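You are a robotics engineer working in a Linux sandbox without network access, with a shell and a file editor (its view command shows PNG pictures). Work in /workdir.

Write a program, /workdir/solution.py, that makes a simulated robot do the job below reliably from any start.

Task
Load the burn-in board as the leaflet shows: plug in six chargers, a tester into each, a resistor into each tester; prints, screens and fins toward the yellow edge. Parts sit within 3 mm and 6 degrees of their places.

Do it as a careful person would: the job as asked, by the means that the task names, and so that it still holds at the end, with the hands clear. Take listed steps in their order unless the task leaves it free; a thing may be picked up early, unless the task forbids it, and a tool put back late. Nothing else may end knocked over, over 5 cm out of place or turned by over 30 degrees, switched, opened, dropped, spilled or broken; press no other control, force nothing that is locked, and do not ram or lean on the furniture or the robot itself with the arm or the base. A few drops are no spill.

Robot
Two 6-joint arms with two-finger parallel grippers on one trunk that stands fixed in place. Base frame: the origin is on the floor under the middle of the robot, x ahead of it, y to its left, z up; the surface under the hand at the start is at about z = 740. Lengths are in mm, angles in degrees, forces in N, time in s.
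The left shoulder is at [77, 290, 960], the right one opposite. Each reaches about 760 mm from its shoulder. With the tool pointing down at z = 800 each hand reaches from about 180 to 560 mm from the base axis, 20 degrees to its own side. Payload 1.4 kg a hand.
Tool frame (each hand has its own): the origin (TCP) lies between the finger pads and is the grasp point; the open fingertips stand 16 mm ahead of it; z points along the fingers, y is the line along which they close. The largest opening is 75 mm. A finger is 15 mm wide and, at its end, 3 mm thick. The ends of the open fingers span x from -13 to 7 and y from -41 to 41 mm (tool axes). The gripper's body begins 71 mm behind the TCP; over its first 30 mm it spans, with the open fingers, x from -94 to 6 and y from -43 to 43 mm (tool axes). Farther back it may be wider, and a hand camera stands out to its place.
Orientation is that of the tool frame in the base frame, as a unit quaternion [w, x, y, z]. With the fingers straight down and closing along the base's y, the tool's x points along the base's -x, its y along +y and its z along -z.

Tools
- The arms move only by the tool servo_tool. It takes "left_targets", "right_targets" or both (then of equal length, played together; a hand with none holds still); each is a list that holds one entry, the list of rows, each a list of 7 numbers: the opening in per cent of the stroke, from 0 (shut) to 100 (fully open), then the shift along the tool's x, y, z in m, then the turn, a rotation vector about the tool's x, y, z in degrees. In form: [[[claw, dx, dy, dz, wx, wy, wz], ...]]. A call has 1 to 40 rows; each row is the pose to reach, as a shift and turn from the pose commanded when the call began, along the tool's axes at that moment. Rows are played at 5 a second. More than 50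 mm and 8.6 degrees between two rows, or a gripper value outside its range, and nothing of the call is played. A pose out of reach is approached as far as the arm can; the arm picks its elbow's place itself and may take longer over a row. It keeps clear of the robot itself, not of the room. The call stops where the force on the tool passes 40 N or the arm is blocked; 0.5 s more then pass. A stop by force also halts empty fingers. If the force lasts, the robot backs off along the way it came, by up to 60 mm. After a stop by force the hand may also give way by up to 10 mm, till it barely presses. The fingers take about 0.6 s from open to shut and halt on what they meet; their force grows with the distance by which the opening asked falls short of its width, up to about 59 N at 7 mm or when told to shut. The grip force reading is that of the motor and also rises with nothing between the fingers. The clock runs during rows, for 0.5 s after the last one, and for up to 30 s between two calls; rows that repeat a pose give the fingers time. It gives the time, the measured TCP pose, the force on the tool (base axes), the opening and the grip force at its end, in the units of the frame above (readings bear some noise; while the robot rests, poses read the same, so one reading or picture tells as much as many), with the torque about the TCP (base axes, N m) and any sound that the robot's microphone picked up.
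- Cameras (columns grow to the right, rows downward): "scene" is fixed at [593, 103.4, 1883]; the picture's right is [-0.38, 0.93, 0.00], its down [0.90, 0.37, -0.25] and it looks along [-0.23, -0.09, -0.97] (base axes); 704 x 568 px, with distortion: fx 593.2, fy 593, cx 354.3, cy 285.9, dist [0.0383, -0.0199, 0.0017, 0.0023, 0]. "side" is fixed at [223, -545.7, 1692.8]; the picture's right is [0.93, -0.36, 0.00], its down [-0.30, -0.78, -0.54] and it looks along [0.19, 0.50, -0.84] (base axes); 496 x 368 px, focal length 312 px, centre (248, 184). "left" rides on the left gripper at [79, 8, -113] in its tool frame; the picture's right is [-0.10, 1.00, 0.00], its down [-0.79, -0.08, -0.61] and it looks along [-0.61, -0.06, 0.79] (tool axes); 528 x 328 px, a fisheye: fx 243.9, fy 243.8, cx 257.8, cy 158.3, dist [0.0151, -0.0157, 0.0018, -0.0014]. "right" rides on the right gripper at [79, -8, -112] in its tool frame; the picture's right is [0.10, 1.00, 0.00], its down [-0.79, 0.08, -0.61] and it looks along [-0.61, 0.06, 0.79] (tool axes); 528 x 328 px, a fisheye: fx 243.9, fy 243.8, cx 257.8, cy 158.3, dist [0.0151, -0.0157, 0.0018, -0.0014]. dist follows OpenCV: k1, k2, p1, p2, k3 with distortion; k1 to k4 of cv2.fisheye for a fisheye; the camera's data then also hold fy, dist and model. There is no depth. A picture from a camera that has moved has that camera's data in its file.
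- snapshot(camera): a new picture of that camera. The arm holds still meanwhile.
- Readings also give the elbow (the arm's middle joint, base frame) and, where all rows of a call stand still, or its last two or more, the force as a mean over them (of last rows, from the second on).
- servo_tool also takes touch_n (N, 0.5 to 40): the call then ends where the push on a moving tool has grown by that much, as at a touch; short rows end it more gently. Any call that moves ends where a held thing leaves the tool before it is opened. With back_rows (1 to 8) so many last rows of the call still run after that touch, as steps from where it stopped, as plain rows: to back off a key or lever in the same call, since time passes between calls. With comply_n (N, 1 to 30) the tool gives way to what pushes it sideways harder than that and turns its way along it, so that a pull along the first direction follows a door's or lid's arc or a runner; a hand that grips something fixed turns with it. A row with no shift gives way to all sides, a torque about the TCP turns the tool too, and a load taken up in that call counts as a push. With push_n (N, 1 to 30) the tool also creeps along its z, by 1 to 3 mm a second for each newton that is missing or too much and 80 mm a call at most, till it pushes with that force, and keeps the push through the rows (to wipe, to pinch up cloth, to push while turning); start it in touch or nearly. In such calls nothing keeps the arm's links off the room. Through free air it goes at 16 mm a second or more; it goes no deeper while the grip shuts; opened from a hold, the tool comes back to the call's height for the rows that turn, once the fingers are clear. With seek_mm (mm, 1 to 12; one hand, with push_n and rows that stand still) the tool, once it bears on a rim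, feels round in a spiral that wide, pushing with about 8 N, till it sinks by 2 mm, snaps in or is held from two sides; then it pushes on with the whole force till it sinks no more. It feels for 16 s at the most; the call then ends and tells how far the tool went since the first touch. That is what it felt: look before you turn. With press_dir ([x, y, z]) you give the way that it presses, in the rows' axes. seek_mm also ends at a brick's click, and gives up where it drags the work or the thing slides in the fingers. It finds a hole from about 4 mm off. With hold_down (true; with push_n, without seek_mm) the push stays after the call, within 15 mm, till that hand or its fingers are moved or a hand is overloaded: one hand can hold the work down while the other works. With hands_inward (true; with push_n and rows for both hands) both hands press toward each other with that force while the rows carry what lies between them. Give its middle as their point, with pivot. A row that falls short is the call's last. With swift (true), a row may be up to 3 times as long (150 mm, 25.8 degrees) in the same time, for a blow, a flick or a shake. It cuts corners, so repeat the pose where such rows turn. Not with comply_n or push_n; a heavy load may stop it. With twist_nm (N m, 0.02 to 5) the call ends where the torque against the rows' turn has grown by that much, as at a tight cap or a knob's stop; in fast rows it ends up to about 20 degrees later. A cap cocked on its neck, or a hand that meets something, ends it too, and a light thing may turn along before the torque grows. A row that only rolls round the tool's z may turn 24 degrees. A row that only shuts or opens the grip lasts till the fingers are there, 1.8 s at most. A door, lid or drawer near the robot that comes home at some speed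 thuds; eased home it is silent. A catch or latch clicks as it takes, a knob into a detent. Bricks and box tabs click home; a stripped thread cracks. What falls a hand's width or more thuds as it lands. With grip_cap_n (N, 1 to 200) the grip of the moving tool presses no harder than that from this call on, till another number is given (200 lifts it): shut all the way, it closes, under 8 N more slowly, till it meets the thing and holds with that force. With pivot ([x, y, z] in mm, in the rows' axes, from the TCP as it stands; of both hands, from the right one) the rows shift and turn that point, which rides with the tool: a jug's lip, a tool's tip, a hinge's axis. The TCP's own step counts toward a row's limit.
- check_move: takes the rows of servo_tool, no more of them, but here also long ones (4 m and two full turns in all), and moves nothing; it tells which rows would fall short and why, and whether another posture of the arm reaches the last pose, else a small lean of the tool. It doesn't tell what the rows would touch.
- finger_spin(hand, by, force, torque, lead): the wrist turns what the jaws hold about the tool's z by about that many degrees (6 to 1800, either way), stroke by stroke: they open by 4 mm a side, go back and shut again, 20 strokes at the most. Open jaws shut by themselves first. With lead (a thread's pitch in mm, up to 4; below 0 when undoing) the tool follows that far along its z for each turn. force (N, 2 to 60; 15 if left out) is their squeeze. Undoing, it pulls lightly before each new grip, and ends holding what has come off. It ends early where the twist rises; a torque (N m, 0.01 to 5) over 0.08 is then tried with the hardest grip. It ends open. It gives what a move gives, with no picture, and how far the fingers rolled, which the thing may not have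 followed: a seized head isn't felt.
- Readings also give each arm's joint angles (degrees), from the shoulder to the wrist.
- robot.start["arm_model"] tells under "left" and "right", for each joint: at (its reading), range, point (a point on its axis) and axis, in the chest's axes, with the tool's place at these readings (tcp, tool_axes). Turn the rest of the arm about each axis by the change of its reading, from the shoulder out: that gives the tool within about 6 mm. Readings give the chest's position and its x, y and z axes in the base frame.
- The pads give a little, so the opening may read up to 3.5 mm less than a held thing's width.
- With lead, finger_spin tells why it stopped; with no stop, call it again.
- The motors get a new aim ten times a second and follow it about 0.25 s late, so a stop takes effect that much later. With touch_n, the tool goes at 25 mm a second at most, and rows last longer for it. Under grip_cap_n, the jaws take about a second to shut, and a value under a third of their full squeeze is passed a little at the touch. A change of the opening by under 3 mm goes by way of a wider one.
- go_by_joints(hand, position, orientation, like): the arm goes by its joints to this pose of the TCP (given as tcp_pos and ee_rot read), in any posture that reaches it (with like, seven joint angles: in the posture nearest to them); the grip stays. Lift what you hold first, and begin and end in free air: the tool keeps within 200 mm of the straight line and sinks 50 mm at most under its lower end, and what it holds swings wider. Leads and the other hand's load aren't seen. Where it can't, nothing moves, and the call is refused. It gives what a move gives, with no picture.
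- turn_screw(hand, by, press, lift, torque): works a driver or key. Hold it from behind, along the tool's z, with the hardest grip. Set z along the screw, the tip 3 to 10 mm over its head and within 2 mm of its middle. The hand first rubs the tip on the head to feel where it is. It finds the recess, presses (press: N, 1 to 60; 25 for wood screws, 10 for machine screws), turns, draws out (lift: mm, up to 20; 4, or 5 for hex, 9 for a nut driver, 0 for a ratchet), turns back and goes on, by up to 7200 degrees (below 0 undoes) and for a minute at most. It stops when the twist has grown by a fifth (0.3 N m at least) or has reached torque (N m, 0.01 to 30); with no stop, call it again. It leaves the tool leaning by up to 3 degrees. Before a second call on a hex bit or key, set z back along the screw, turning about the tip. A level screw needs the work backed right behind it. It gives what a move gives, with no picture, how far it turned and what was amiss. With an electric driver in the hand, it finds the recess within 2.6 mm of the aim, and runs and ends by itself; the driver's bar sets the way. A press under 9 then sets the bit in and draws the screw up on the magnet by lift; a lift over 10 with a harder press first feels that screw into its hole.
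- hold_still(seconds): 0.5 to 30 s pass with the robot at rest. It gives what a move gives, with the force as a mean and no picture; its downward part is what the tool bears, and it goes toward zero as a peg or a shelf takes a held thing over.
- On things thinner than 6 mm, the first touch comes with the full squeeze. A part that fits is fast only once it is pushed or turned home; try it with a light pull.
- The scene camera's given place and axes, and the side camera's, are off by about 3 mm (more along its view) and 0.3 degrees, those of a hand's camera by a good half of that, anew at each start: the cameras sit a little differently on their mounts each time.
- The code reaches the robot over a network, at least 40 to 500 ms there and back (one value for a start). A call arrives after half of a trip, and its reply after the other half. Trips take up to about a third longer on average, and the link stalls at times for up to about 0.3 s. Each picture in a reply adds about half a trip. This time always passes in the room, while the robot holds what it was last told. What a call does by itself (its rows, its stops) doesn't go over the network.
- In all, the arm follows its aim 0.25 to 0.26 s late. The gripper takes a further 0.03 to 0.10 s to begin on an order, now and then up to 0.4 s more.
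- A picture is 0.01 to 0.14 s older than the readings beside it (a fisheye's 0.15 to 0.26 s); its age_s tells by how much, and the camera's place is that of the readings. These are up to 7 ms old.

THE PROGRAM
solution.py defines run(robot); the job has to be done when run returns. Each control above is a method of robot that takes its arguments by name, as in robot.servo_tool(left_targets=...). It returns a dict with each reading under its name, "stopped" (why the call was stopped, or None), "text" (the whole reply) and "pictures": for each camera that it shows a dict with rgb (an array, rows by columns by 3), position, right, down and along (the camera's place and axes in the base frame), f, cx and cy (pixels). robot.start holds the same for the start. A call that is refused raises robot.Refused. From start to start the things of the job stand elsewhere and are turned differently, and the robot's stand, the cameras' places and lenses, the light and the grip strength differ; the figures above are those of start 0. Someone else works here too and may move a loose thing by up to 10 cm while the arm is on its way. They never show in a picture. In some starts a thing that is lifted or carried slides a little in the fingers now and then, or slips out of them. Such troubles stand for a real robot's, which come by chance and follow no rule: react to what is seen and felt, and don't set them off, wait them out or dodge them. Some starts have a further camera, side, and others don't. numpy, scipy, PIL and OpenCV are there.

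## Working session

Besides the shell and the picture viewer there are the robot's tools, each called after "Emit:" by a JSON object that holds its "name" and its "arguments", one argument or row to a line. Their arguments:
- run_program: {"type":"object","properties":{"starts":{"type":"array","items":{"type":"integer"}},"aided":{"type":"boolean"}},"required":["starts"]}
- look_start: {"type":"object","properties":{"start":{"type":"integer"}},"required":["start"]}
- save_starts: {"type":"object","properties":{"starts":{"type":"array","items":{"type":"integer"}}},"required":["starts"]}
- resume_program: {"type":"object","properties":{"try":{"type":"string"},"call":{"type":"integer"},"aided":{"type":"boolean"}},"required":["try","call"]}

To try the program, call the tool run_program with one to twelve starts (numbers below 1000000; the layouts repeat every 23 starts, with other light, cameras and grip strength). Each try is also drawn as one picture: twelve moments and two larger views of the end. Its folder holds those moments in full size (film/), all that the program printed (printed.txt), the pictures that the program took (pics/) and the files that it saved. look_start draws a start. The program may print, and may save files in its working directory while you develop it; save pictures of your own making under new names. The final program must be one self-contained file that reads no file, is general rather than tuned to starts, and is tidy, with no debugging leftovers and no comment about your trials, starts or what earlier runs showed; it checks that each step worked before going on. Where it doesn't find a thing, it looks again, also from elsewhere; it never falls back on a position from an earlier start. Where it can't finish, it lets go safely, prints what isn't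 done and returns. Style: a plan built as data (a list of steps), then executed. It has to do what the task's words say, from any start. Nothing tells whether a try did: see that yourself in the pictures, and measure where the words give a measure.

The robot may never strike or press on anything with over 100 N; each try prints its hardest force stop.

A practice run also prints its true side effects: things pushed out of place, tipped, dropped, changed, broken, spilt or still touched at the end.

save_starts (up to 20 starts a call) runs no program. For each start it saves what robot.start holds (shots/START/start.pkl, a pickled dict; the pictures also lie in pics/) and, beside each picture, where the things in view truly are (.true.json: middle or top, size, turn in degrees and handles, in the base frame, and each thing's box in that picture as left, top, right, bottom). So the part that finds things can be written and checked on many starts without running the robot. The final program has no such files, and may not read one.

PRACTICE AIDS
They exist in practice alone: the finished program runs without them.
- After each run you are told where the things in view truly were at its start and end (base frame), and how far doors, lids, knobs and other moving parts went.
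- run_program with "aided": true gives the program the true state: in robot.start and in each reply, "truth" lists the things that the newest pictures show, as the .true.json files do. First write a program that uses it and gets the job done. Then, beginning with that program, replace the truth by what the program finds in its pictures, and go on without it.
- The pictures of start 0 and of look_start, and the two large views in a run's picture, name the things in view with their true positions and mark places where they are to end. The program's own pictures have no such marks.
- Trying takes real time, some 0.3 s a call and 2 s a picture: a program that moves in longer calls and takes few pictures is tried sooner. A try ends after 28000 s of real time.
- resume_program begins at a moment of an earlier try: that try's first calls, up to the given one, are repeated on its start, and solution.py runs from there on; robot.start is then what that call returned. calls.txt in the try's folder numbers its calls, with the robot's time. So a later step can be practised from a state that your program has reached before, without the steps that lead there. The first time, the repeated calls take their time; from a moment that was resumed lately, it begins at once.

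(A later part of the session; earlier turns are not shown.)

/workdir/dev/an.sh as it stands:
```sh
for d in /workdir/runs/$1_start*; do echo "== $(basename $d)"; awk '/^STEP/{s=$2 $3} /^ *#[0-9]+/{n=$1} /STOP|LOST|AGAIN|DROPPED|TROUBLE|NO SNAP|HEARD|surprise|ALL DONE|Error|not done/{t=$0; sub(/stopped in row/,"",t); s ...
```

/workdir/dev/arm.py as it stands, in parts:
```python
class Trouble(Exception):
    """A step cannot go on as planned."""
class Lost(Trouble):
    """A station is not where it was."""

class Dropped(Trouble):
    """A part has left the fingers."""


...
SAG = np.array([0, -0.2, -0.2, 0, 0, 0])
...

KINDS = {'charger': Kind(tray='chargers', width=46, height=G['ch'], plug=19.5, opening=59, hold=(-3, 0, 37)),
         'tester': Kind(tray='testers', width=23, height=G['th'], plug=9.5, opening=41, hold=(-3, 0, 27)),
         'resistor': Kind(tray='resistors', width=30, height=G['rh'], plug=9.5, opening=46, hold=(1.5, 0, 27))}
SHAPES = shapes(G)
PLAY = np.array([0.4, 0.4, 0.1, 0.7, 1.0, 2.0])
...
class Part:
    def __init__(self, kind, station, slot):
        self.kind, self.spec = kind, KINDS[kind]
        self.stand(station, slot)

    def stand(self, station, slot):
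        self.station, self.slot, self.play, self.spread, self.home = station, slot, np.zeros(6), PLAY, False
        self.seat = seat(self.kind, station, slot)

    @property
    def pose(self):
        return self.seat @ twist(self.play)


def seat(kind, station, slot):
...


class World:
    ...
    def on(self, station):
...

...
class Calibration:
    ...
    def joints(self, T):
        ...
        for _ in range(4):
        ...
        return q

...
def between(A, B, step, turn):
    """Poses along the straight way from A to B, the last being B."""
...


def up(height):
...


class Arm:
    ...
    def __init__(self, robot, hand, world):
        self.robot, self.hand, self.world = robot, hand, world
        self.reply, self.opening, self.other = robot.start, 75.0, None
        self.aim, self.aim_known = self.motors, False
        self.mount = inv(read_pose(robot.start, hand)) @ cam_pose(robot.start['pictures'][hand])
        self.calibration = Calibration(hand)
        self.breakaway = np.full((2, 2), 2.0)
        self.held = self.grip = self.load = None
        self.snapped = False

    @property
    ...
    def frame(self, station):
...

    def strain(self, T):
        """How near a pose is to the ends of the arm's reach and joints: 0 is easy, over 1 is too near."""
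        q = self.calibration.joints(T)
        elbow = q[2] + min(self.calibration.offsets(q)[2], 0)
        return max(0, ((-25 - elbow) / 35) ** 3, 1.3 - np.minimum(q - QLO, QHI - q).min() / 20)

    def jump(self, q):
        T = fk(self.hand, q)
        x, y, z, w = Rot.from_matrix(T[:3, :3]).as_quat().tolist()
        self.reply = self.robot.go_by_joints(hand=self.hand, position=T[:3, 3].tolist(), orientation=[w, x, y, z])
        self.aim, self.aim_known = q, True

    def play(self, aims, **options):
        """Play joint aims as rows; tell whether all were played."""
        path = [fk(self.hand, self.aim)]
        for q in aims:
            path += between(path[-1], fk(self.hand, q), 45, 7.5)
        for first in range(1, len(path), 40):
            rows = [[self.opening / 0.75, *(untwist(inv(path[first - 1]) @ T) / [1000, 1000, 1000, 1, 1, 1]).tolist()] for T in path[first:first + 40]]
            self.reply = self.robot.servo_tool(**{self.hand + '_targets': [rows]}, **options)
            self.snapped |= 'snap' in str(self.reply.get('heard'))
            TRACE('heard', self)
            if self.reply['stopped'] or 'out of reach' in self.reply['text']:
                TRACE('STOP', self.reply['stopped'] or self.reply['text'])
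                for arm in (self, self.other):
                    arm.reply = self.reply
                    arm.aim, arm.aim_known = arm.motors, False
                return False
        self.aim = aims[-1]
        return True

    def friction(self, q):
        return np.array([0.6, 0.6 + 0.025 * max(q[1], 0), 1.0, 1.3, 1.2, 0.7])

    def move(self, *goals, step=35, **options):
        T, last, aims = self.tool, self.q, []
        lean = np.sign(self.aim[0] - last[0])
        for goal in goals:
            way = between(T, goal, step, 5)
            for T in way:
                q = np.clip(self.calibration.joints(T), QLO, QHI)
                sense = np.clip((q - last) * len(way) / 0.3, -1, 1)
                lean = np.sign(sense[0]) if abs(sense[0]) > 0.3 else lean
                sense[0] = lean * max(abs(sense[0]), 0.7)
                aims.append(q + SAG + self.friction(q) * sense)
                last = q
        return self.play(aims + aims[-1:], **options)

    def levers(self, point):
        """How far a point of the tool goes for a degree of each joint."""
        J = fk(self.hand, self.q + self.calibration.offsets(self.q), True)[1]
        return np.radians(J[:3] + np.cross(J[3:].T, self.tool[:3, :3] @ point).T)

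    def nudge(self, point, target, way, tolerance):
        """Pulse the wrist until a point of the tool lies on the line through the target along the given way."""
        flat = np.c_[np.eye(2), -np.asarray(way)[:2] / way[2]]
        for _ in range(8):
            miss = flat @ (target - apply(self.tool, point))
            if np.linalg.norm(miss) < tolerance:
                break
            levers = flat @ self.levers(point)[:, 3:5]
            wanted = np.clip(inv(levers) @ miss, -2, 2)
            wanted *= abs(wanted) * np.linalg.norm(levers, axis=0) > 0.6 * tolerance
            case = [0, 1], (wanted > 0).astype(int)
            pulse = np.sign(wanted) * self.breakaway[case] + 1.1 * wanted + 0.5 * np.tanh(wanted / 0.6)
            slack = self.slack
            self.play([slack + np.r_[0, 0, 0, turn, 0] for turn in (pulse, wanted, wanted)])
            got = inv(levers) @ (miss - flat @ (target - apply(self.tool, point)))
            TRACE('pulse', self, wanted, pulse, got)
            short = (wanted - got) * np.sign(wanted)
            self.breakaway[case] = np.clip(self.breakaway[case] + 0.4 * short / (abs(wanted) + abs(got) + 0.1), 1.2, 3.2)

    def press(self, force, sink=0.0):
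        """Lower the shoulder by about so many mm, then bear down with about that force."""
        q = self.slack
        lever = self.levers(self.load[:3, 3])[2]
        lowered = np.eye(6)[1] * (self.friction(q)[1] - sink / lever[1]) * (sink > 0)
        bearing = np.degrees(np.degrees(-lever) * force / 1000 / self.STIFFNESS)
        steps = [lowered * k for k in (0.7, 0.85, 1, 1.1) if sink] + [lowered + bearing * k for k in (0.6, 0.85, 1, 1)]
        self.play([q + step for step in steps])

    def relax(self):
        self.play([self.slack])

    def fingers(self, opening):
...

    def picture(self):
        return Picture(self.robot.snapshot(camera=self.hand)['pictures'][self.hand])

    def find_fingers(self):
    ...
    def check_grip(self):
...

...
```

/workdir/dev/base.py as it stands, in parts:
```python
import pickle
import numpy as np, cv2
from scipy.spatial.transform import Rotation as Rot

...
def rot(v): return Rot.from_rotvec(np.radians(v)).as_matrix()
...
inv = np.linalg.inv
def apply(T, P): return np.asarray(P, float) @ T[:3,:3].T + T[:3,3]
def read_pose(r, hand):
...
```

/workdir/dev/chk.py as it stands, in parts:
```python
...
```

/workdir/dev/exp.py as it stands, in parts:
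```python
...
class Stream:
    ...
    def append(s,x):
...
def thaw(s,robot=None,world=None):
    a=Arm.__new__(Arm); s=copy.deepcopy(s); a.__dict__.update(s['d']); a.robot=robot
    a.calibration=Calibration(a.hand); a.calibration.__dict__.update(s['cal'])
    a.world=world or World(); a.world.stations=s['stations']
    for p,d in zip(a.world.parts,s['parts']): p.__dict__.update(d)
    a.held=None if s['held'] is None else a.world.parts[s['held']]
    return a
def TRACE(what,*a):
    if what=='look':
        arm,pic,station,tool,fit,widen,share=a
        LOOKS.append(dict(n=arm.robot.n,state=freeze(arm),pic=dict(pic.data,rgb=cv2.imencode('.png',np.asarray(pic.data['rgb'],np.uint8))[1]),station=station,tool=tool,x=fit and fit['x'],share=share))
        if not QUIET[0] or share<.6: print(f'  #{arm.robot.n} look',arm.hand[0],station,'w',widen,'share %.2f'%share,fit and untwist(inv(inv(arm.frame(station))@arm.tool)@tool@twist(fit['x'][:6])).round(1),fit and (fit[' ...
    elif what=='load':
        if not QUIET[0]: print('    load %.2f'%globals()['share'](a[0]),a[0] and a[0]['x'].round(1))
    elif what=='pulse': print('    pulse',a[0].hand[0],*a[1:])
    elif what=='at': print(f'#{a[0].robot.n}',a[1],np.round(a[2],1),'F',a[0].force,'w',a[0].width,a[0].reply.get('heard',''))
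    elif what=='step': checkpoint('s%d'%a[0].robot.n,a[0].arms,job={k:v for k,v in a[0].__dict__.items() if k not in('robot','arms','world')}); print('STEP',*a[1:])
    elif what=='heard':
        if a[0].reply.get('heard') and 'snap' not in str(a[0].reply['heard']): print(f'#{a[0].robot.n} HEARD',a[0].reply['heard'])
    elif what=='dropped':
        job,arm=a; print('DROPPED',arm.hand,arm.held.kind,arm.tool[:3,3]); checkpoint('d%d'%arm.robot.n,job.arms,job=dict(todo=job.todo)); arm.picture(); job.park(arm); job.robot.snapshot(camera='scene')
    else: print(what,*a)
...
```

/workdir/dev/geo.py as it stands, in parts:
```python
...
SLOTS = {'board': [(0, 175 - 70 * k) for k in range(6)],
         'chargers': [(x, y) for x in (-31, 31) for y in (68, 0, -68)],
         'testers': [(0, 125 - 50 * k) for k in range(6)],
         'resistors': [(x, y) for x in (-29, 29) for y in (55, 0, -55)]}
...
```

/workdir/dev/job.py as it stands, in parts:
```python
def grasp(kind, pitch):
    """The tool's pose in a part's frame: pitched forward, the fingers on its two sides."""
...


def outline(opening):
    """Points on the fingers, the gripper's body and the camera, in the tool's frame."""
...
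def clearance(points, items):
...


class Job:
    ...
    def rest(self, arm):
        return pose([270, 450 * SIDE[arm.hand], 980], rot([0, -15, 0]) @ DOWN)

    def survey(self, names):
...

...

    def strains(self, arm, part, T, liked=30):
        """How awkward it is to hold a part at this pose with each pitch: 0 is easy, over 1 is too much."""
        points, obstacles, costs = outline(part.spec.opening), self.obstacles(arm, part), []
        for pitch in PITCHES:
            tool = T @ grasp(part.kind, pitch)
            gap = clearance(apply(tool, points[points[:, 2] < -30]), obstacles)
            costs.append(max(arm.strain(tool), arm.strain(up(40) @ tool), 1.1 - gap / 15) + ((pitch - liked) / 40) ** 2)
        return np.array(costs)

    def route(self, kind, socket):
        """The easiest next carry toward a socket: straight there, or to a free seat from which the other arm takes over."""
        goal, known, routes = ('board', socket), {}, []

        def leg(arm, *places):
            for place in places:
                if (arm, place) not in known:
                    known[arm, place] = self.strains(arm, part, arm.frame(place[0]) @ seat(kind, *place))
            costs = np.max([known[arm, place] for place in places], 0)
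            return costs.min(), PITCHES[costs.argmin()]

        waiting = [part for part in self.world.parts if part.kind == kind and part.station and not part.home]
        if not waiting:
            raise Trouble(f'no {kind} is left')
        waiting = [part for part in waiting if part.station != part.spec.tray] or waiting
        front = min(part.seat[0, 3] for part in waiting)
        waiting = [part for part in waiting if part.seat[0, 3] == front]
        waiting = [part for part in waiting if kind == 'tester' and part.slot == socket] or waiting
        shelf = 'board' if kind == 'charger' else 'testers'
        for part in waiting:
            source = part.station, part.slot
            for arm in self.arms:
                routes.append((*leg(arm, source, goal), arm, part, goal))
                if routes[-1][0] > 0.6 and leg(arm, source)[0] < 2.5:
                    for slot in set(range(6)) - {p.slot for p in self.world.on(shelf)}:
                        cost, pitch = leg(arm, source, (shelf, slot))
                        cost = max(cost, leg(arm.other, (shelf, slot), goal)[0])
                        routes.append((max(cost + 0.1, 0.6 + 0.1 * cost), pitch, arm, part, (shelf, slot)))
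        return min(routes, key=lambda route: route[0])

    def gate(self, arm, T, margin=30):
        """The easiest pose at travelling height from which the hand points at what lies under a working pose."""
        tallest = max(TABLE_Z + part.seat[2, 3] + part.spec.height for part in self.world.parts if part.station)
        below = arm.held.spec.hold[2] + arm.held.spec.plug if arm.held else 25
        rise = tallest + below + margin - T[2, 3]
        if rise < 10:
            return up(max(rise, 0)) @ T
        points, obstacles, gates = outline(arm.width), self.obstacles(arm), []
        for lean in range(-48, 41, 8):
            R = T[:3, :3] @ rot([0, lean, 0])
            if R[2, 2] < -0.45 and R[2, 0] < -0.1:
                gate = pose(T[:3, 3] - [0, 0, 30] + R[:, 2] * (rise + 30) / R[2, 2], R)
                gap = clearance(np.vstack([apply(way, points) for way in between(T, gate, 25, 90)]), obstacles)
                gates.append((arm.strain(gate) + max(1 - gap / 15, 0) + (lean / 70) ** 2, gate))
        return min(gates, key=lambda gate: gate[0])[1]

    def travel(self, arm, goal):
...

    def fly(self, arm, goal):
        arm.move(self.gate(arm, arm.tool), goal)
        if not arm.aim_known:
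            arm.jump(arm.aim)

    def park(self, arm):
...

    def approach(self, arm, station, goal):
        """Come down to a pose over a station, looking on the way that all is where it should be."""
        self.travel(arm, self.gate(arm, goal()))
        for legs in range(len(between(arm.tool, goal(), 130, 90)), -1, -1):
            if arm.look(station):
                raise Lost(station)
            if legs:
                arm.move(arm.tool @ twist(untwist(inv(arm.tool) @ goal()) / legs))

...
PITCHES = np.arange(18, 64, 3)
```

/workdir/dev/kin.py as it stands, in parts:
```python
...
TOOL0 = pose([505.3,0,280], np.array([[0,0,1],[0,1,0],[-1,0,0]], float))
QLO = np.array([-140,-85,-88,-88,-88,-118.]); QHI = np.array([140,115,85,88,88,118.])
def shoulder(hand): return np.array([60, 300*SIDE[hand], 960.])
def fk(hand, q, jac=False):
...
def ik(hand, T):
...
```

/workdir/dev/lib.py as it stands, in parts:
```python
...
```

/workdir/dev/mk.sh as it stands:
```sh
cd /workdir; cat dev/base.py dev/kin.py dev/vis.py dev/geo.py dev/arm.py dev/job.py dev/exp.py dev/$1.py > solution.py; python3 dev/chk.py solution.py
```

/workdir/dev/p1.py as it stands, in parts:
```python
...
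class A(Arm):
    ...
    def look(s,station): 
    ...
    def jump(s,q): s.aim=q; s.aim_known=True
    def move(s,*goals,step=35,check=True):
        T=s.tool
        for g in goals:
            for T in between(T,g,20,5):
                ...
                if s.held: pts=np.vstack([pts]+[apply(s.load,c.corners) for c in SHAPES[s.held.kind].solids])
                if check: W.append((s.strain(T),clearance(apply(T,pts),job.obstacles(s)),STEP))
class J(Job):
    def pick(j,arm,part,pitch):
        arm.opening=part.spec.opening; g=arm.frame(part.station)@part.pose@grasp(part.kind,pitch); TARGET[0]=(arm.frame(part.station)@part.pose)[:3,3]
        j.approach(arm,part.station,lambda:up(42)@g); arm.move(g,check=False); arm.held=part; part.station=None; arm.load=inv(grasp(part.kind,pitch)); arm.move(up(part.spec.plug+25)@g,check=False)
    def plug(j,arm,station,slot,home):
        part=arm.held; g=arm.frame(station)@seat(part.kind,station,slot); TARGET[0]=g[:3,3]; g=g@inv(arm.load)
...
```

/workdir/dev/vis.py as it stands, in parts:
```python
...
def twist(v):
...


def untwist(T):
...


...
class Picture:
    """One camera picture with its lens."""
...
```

View /workdir/runs/016_start3/film.png

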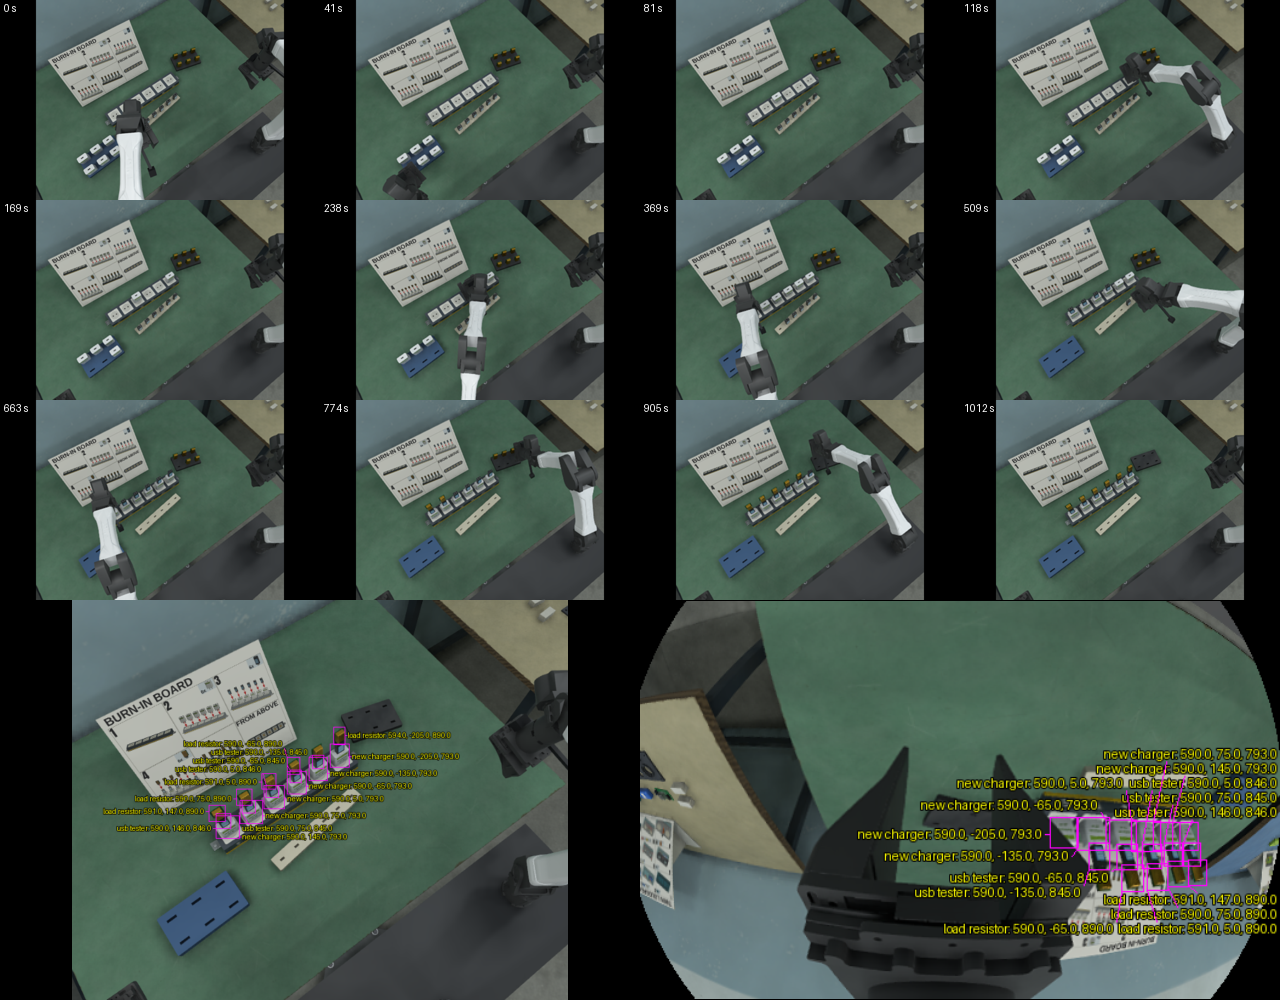

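```bash
cd /workdir; python3 - <<'E'
s=open('dev/arm.py').read()
def rep(a,b,n=1):
    global s
    assert s.count(a)>=1,a
    s=s.replace(a,b)
rep("""        self.reply, self.opening, self.other = robot.start, 75.0, None
""","""        self.opening, self.other, self.snapped = 75.0, None, False
        self.take(robot.start)
""")
rep("""        self.snapped = False
""","")
rep("self.mount = inv(read_pose(robot.start, hand)) @","self.mount = self.given_mount = inv(self.reading) @")
rep("""    @property
    def motors(self):
        return ik(self.hand, read_pose(self.reply, self.hand))
""","""    def take(self, reply):
        self.reply, self.reading = reply, read_pose(reply, self.hand)
        self.snapped |= 'snap' in str(reply.get('heard'))
        TRACE('heard', self)

    @property
    def motors(self):
        return ik(self.hand, self.reading)
""")
rep("""        return max(0, ((-25 - elbow) / 35) ** 3, 1.3 - np.minimum(q - QLO, QHI - q).min() / 20)""",
"""        room = np.linalg.norm((T @ self.mount)[:2, 3] - shoulder(self.hand)[:2])
        return max(0, ((-25 - elbow) / 35) ** 3, 1.3 - np.minimum(q - QLO, QHI - q).min() / 20, (170 - room) / 45)""")
i=s.index("    def jump(self, q):"); j=s.index("    def friction(self")
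s=s[:i]+'''    def jump(self, q):
        """Command joint angles outright; this also settles what the command is after a stop."""
        T = fk(self.hand, q)
        x, y, z, w = Rot.from_matrix(T[:3, :3]).as_quat().tolist()
        try:
            self.take(self.robot.go_by_joints(hand=self.hand, position=T[:3, 3].tolist(), orientation=[w, x, y, z]))
        except self.robot.Refused as why:
            TRACE('REFUSED', why)
            return
        self.aim, self.aim_known = (self.motors, False) if self.reply['stopped'] else (q, True)

    def play(self, aims):
        """Play joint aims as rows; tell whether all were reached."""
        if not self.aim_known:
            self.jump(self.aim)
        path = [fk(self.hand, self.aim)]
        for q in aims:
            path += between(path[-1], fk(self.hand, np.clip(q, QLO, QHI)), 45, 7.5)
        for first in range(1, len(path), 40):
            rows = [[self.opening / 0.75, *(untwist(inv(path[first - 1]) @ T) / [1000, 1000, 1000, 1, 1, 1]).tolist()] for T in path[first:first + 40]]
            self.take(self.robot.servo_tool(**{self.hand + '_targets': [rows]}))
            if self.reply['stopped'] or 'out of reach' in self.reply['text']:
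                TRACE('STOP', self.reply['stopped'] or self.reply['text'].split('out of reach')[1][:130])
                for arm in (self, self.other):
                    arm.take(self.reply)
                    arm.aim, arm.aim_known = arm.motors, False
                self.check_grip()
                return False
        self.aim = np.clip(aims[-1], QLO, QHI)
        return True

'''+s[j:]
i=s.index("    def move(self"); j=s.index("    def levers(self")
s=s[:i]+'''    def move(self, *goals, step=35):
        """Go straight through true poses, each joint's aim leading by as much as its friction holds it back."""
        T, last, aims = self.tool, self.q, []
        lean = np.sign(self.aim[0] - last[0])
        for goal in goals:
            way = between(T, goal, step, 5)
            for T in way:
                q = self.calibration.joints(T)
                sense = np.clip((q - last) * len(way) / 0.3, -1, 1)
                lean = np.sign(sense[0]) if abs(sense[0]) > 0.3 else lean
                sense[0] = lean * max(abs(sense[0]), 0.7)
                aims += list(np.linspace(last, q, 2 + int(abs(q - last).max() / 8))[1:] + SAG + self.friction(q) * sense)
                last = q
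        return self.play(aims + aims[-1:] * 2)

    def reach(self, goal, step=10):
        """Go up or down to a pose, stopping rather short of it, and make up the height with the shoulder."""
        sense = np.sign(goal[2, 3] - self.tool[2, 3])
        self.move(up(2 - 2 * sense) @ goal, step=step)
        for _ in range(3):
            short = goal[2, 3] - self.tool[2, 3]
            TRACE('short', round(short, 1))
            if short * sense < 2.5 + sense:
                break
            self.play([self.aim + np.eye(6)[1] * np.clip(short, -8, 15) / self.levers(np.zeros(3))[2, 1]] * 2)

'''+s[j:]
i=s.index("    def press(self"); j=s.index("    def relax(self")
s=s[:i]+'''    def bearing(self, force):
        """How far the joints' aims must lead for the load to bear down with this force."""
        return np.degrees(np.degrees(-self.levers(self.load[:3, 3])[2]) * force / 1000 / self.STIFFNESS)

    def land(self, sink):
        """Lower the shoulder by about so many mm, and bear down lightly."""
        q = self.slack
        lowered = np.eye(6)[1] * (self.friction(q)[1] - sink / self.levers(self.load[:3, 3])[2, 1])
        self.play([q + lowered * k for k in (0.7, 0.85, 1, 1.1)] + [q + lowered + self.bearing(force) for force in (3, 4.2, 5, 5)])

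    def press(self, force):
        """Bear down for a second, and ease off."""
        self.play([self.slack + self.bearing(force * k) for k in (0.6, 0.85, 1, 1, 1, 1, 1, 1, 0.05, 0.05)])

'''+s[j:]
rep("""        return Picture(self.robot.snapshot(camera=self.hand)['pictures'][self.hand])
""","""        for _ in range(3):
            pic, before = Picture(self.robot.snapshot(camera=self.hand)['pictures'][self.hand]), self.reading
            self.reading = pic.pose @ inv(self.given_mount)
            if np.linalg.norm((self.reading - before)[:3, 3]) < 1.5:
                break
        return pic
""")
rep('''class Dropped(Trouble):''','''class Slid(Trouble):
    """A part has slid so far in the fingers that the arm can't bring it to its seat."""


class Dropped(Trouble):''')
rep("""self.spread, self.home = station, slot, np.zeros(6), PLAY, False
""","""self.spread, self.home = station, slot, np.zeros(6), PLAY, False
        if (self.kind, station) == ('resistor', 'board'):
            self.spread = PLAY * [2.5, 2, 1, 1.4, 1.4, 1]
""")
open('dev/arm.py','w').write(s)

s=open('dev/kin.py').read()
rep("QLO = np.array([-140,-85,-88,-88,-88,-118.]); QHI = np.array([140,115,85,88,88,118.])","QLO = np.array([-140,-85,-72,-87,-87,-117.]); QHI = np.array([140,115,84,87,87,117.])")
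open('dev/kin.py','w').write(s)

s=open('dev/arm.py').read()
rep("1.3 - np.minimum(q - QLO, QHI - q).min() / 20","1.25 - np.r_[np.delete(q - QLO, 2), QHI - q].min() / 20")
open('dev/arm.py','w').write(s)

s=open('dev/job.py').read()
rep("""        arm.move(self.gate(arm, arm.tool), goal)
        if not arm.aim_known:
            arm.jump(arm.aim)
""","""        if not any(arm.move(self.gate(arm, arm.tool), goal) for _ in range(2)):
            raise Trouble(f'the {arm.hand} arm is held up on its way')
""")
i=s.index("    def approach(self"); j=s.index("PLAN =")
s=s[:i]+'''    def approach(self, arm, station, goal, opening=0, limit=np.inf):
        """Come down to a pose over a station, looking on the way that all is where it should be."""
        self.travel(arm, self.gate(arm, goal()))
        arm.opening = opening
        for legs in range(len(between(arm.tool, goal(), 130, 90)), -1, -1):
            if arm.look(station):
                raise Lost(station)
            if arm.strain(goal()) > limit:
                raise Slid(f'the {arm.held.kind} has slid in the fingers')
            if legs:
                arm.move(arm.tool @ twist(untwist(inv(arm.tool) @ goal()) / legs))

    def pick(self, arm, part, pitch):
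        station = part.station

        def goal():
            return arm.frame(station) @ part.pose @ grasp(part.kind, pitch)

        def miss():
            return untwist(inv(arm.frame(station) @ part.pose @ pose(part.spec.hold)) @ arm.tool @ inv(grasp(part.kind, pitch)) @ pose(part.spec.hold))

        self.approach(arm, station, lambda: up(42) @ goal(), part.spec.opening)
        TRACE('at', arm, 'above', miss())
        if np.linalg.norm(miss()[:2]) > 7 or abs(miss()[3:]).max() > 3:
            arm.move(up(42) @ goal())
            arm.look(station)
        arm.nudge(np.zeros(3), goal()[:3, 3], [0, 0, 1], 3.5)
        arm.reach(goal(), step=12)
        if part in arm.look(station) or np.linalg.norm(miss()[:3]) > 9:
            raise Lost(station)
        TRACE('at', arm, 'down', miss())
        arm.nudge(np.zeros(3), goal()[:3, 3], [0, 0, 1], 1.2)
        arm.fingers(0)
        if not -5 < arm.width - part.spec.width < 2:
            raise Lost(station)
        arm.look(station)
        TRACE('at', arm, 'shut', miss())
        arm.grip = arm.load = inv(arm.tool) @ arm.frame(station) @ part.pose
        arm.held, part.station = part, None
        arm.reach(up(part.spec.plug + 25) @ arm.tool)

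    def plug(self, arm, station, slot, home, limit):
        part = arm.held
        tip, middle = np.array([0, 0, -part.spec.plug]), np.array([0, 0, 17])

        def goal():
            below = [p for p in self.world.on(station) if p.slot == slot]
            return arm.frame(station) @ (below[-1].pose @ up(below[-1].spec.height) if below else seat(part.kind, station, slot))

        def hover(gap):
            way = arm.levers(apply(arm.load, tip))[:, 1]
            return pose(way * gap / way[2]) @ goal() @ up(part.spec.plug) @ inv(arm.load)

        def miss():
            return untwist(inv(goal()) @ arm.tool @ arm.load @ pose(tip))

        self.approach(arm, station, lambda: up(20) @ hover(4), limit=limit)
        arm.snapped = False
        for aim in (0, 0, 0.8, -0.8, 0, 1.5, -1.5, 0):
            for _ in range(5):
                off = miss()
                if not 1.2 < off[2] < 8.5 or np.linalg.norm(off[:2]) > 8 or abs(off[3:]).max() > 2.5:
                    if off[2] < 14:
                        arm.reach(up(18 - off[2]) @ arm.tool)
                        arm.move(up(16) @ hover(4))
                    arm.reach(hover(4), step=5)
                    TRACE('at', arm, 'near', miss())
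                way = arm.levers(apply(arm.load, tip))[:, 1]
                target = apply(goal(), [aim, 0, 0])
                arm.nudge(apply(arm.load, tip), target, way, 0.45)
                arm.look(station)
                gap = apply(arm.tool @ arm.load, tip) - apply(goal(), [aim, 0, 0])
                TRACE('at', arm, 'hover', np.r_[(gap - way * gap[2] / way[2])[:2], miss()[2:]])
                if np.linalg.norm(gap - way * gap[2] / way[2]) < 0.7 and abs(miss()[3:]).max() < 3:
                    break
            arm.land(max(gap[2], 0) + 2)
            arm.look(station)
            TRACE('at', arm, 'landed', miss())
            if miss()[2] < -4.5 or miss()[2] < -1.5 and np.linalg.norm(miss()[:2]) < 2:
                for force in part.spec.forces if home else (8,):
                    if arm.snapped or force > 21 and miss()[2] > -3:
                        break
                    arm.press(force)
                    TRACE('at', arm, f'press {force}', miss())
                arm.relax()
                arm.look(station)
                TRACE('at', arm, 'seated', miss() - np.r_[tip, 0, 0, 0])
                if arm.snapped or miss()[2] < (0.8 - part.spec.plug if home else -3.5):
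                    break
            TRACE('AGAIN')
            arm.reach(up(18 - miss()[2]) @ arm.tool)
        else:
            raise Trouble(f'the {part.kind} does not enter')
        nominal = arm.frame(station) @ seat(part.kind, station, slot)
        TRACE('lean', apply(inv(nominal) @ arm.tool @ arm.load, middle) - middle)
        if home:
            arm.nudge(apply(arm.load, middle), apply(nominal, middle), [0, 0, 1], 1.8, 2)
        proud = (inv(nominal) @ arm.tool @ arm.load)[2, 3]
        arm.fingers(part.spec.opening - 2)
        part.stand(station, slot)
        arm.held, part.home = None, home
        arm.reach(up(42) @ arm.tool, step=12)
        if arm.snapped:
            arm.look(station)
        else:
            part.play[2], part.spread = proud, PLAY + [0, 0, 10, 0, 0, 0]
            arm.look(station)
            if part.play[2] > 1.5:
                part.seat = part.seat @ up(part.play[2])
            part.play[2], part.spread = 0, PLAY
        TRACE('play', part.play, part.seat[2, 3].round(1), 'snapped' if arm.snapped else 'NO SNAP' * home)

    def find_again(self, arm, station):
        TRACE('LOST', station)
        if not arm.held and arm.opening == 0:
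            arm.fingers(min(arm.width + 14, 75))
        arm.reach(up(45) @ arm.tool, step=12)
        self.park(arm)
        self.survey([name for name in SLOTS if name != 'board'])

    def easiest_seat(self, arm):
        """The free seat where the held part, as it lies in the fingers, is set down most easily."""
        part, seats = arm.held, []
        for station in {part.spec.tray, part.spec.shelf}:
            for slot in set(range(6)) - {p.slot for p in self.world.on(station)}:
                tool = arm.frame(station) @ seat(part.kind, station, slot) @ inv(arm.load)
                seats.append((self.awkwardness(arm, part, [tool])[0] + 0.2 * (station != part.spec.shelf), station, slot))
        return min(seats)[1:]

    def load(self, kind, socket):
        if len([p for p in self.world.on('board') if p.slot == socket and p.home]) != list(KINDS).index(kind):
            raise Trouble(f'nothing to plug the {kind} into')
        arm = self.arms[0]
        for attempt in range(8):
            try:
                if not arm.held:
                    cost, pitch, arm, part, place = self.route(kind, socket)
                    TRACE('route', round(cost, 2), pitch, arm.hand, part.station, part.slot, place)
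                    self.pick(arm, part, pitch)
                self.plug(arm, *place, place == ('board', socket), max(1, cost + 0.3))
            except Lost as lost:
                self.find_again(arm, *lost.args)
            except Slid:
                place, cost = self.easiest_seat(arm), np.inf
                TRACE('SLID', place)
            except Dropped:
                TRACE('dropped', self, arm)
                arm.held = None
            if part.home:
                return
        raise Trouble('too many attempts')


'''+s[j:]
i=s.index("    def strains(self"); j=s.index("    def route(self")
s=s[:i]+'''    def awkwardness(self, arm, part, tools):
        """How awkward it is to handle a part with the tool at each of these poses: 0 is easy, over 1 is too much."""
        points, obstacles = outline(part.spec.opening), self.obstacles(arm, part)
        return np.array([max(arm.strain(tool), arm.strain(up(40) @ tool), 1.1 - clearance(apply(tool, points[points[:, 2] < -30]), obstacles) / 15)
                         for tool in tools])

    def strains(self, arm, part, T, liked=30):
        return self.awkwardness(arm, part, [T @ grasp(part.kind, pitch) for pitch in PITCHES]) + ((PITCHES - liked) / 40) ** 2

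'''+s[j:]
rep("""        shelf = 'board' if kind == 'charger' else 'testers'
""","""        shelf = KINDS[kind].shelf
""")
open('dev/job.py','w').write(s)

s=open('dev/arm.py').read()
rep("hold=(-3, 0, 37))","hold=(-3, 0, 37), shelf='board', forces=(16, 25, 28, 31, 33))")
rep("hold=(-3, 0, 27))","hold=(-3, 0, 27), shelf='testers', forces=(14, 21, 25, 28))")
rep("hold=(1.5, 0, 27))","hold=(1.5, 0, 27), shelf='testers', forces=(14, 21, 25, 28))")
rep("def nudge(self, point, target, way, tolerance):","def nudge(self, point, target, way, tolerance, pulses=8):")
rep("        for _ in range(8):\n            miss = flat","        for _ in range(pulses):\n            miss = flat")
open('dev/arm.py','w').write(s)
s=open('dev/exp.py').read()
rep("        if a[0].reply.get('heard') and","        if hasattr(a[0].robot,'n') and a[0].reply.get('heard') and")
rep("    a.world=world or World();","    a.__dict__.setdefault('reading',read_pose(a.reply,a.hand))\n    a.world=world or World();")
open('dev/exp.py','w').write(s)
s=open('dev/p1.py').read()
rep("def plug(j,arm,station,slot,home):","def plug(j,arm,station,slot,home,limit):")
rep("lambda:up(42)@g)","lambda:up(42)@g,part.spec.opening)")
open('dev/p1.py','w').write(s)
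E
sed -i 's/STOP|LOST/STOP|SLID|REFUSED|LOST/' dev/an.sh; sh dev/mk.sh full;  (python3 dev/p1.py q 4 6 9 12 & python3 dev/p1.py q 16 20 22 2; wait) | sort -n
```

```text
ATTR? pic getTraceback (most recent call last):
  File "/workdir/dev/p1.py", line 32, in <module>
    for a in job.arms[::-1]: job.calibrate(a)
                             ~~~~~~~~~~~~~^^^
  File "<string>", line 56, in calibrate
  File "<string>", line 121, in travel
  File "<string>", line 125, in fly
lib.Trouble: the right arm is held up on its way
Traceback (most recent call last):
  File "/workdir/dev/p1.py", line 32, in <module>
    for a in job.arms[::-1]: job.calibrate(a)
                             ~~~~~~~~~~~~~^^^
  File "<string>", line 56, in calibrate
  File "<string>", line 121, in travel
  File "<string>", line 125, in fly
lib.Trouble: the right arm is held up on its way
```

```bash
cd /workdir; python3 - <<'E'
s=open('dev/p1.py').read()
s=s.replace("job.obstacles(s)),STEP))\n","job.obstacles(s)),STEP))\n        return True\n")
open('dev/p1.py','w').write(s)
E
(python3 dev/p1.py q 4 6 9 12 & python3 dev/p1.py q 16 20 22 2; wait) | sort -n
```

```text
2 12s strain 1.3 ('resistor', 1) gap 14 ('tester', 5) view -32 Lc0>b2:42 Lc1>b2:42 Rr0>t0:42 Rr1>t0:42 Rr5>b5:60(0.9)
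4 10s strain 1.2 ('tester', 2) gap 14 ('tester', 5) view -32 Lc0>b1:39 Lc1>b1:39 Lc2>b1:39 Rr0>t1:42 Rr2>b1:51
6 10s strain 1.5 ('resistor', 1) gap 14 ('tester', 5) view -32 Lc0>b2:42 Lc1>b2:42 Rr0>t0:39 Rr2>t0:39 Rr1>b2:45
9 10s strain 1.3 ('resistor', 1) gap 14 ('tester', 5) view -31 Lc0>b2:42 Lc1>b2:42 Lc2>b2:42 Rr0>t0:42 Rr1>t0:42
12 9s strain 1.3 ('resistor', 1) gap 14 ('tester', 5) view -32 Lc0>b2:42 Lc1>b2:42 Lc2>b3:51 Rr0>t3:42 Rr1>t2:42
16 10s strain 1.5 ('resistor', 1) gap 14 ('tester', 5) view -32 Rc2>b5:57 Lc1>b2:45 Lc0>b2:45 Rr1>t2:42 Rr0>t1:39
20 11s strain 3.0 ('resistor', 2) gap 15 ('tester', 0) view -32 Lc0>b3:54(1.2) Lc1>b3:54(1.2) Lc2>b3:54(1.1) Rr0>t3:42 Rr1>t3:42 Rr2>t2:45 Rr3>b3:57
22 10s strain 1.4 ('resistor', 1) gap 14 ('tester', 5) view -31 Lc0>b2:42 Lc1>b2:42 Lc2>b2:39 Rr1>t0:42 Rr0>t1:30
```

```bash
cd /workdir; sed -i 's/pose(\[270, 450/pose([310, 450/' dev/job.py; sed -i 's/job.obstacles(s)),STEP))/job.obstacles(s)),STEP+(s.hand[0],str(T[:3,3].round()),str(s.aim.round()))))/' dev/p1.py; (python3 dev/p1.py q 6 16 & python3 dev/p1.py q 20; wait) | sort -n | cut -c1-110
```

```text
6 11s strain 0.9 ('resistor', 1, 'l', '[307. 296. 977.]', '[ -2. -19.  32.  53.   3.  -4.]') gap 14 ('tester',
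16 11s strain 1.5 ('resistor', 1, 'r', '[ 280. -279.  984.]', '[  2. -32.  40.  50.   7. -12.]') gap 14 ('test
20 13s strain 3.0 ('resistor', 2, 'r', '[355. 107. 973.]', '[ 64.  63. -76.  98. -45.  83.]') gap 15 ('tester'
```

```bash
cd /workdir; python3 - <<'E'
s=open('dev/job.py').read()
s=s.replace("""        for lean in range(-48, 41, 8):
            R = T[:3, :3] @ rot([0, lean, 0])
""","""        for lean, swing in product(range(-48, 41, 8), (0, -20, 20)):
            R = rot([0, 0, swing]) @ T[:3, :3] @ rot([0, lean, 0])
""")
s=s.replace("""max(1 - gap / 15, 0) + (lean / 70) ** 2, gate))""","""max(1 - gap / 15, 0) + max(3.4 - gate[0, 3] / 100, 0) + (lean / 70) ** 2 + (swing / 40) ** 2, gate))""")
open('dev/job.py','w').write(s)
s=open('dev/base.py').read()
s=s.replace("import pickle\n","import pickle\nfrom itertools import product\n")
open('dev/base.py','w').write(s)
E
(python3 dev/p1.py q 6 16 & python3 dev/p1.py q 20; wait) | sort -n | cut -c1-110; sh dev/mk.sh full
```

```text
6 16s strain 0.7 ('tester', 2, 'r', '[ 323. -279.  957.]', '[  4. -18.  37.  43.   0.   1.]') gap 14 ('tester'
16 16s strain 0.6 ('resistor', 1, 'l', '[324. 291. 977.]', '[ -2. -17.  31.  50.   0.  -1.]') gap 14 ('tester'
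20 18s strain 0.6 ('resistor', 2, 'r', '[ 320. -291.  978.]', '[  2. -16.  29.  52.  -1.   2.]') gap 15 ('test
ATTR? pic get
```

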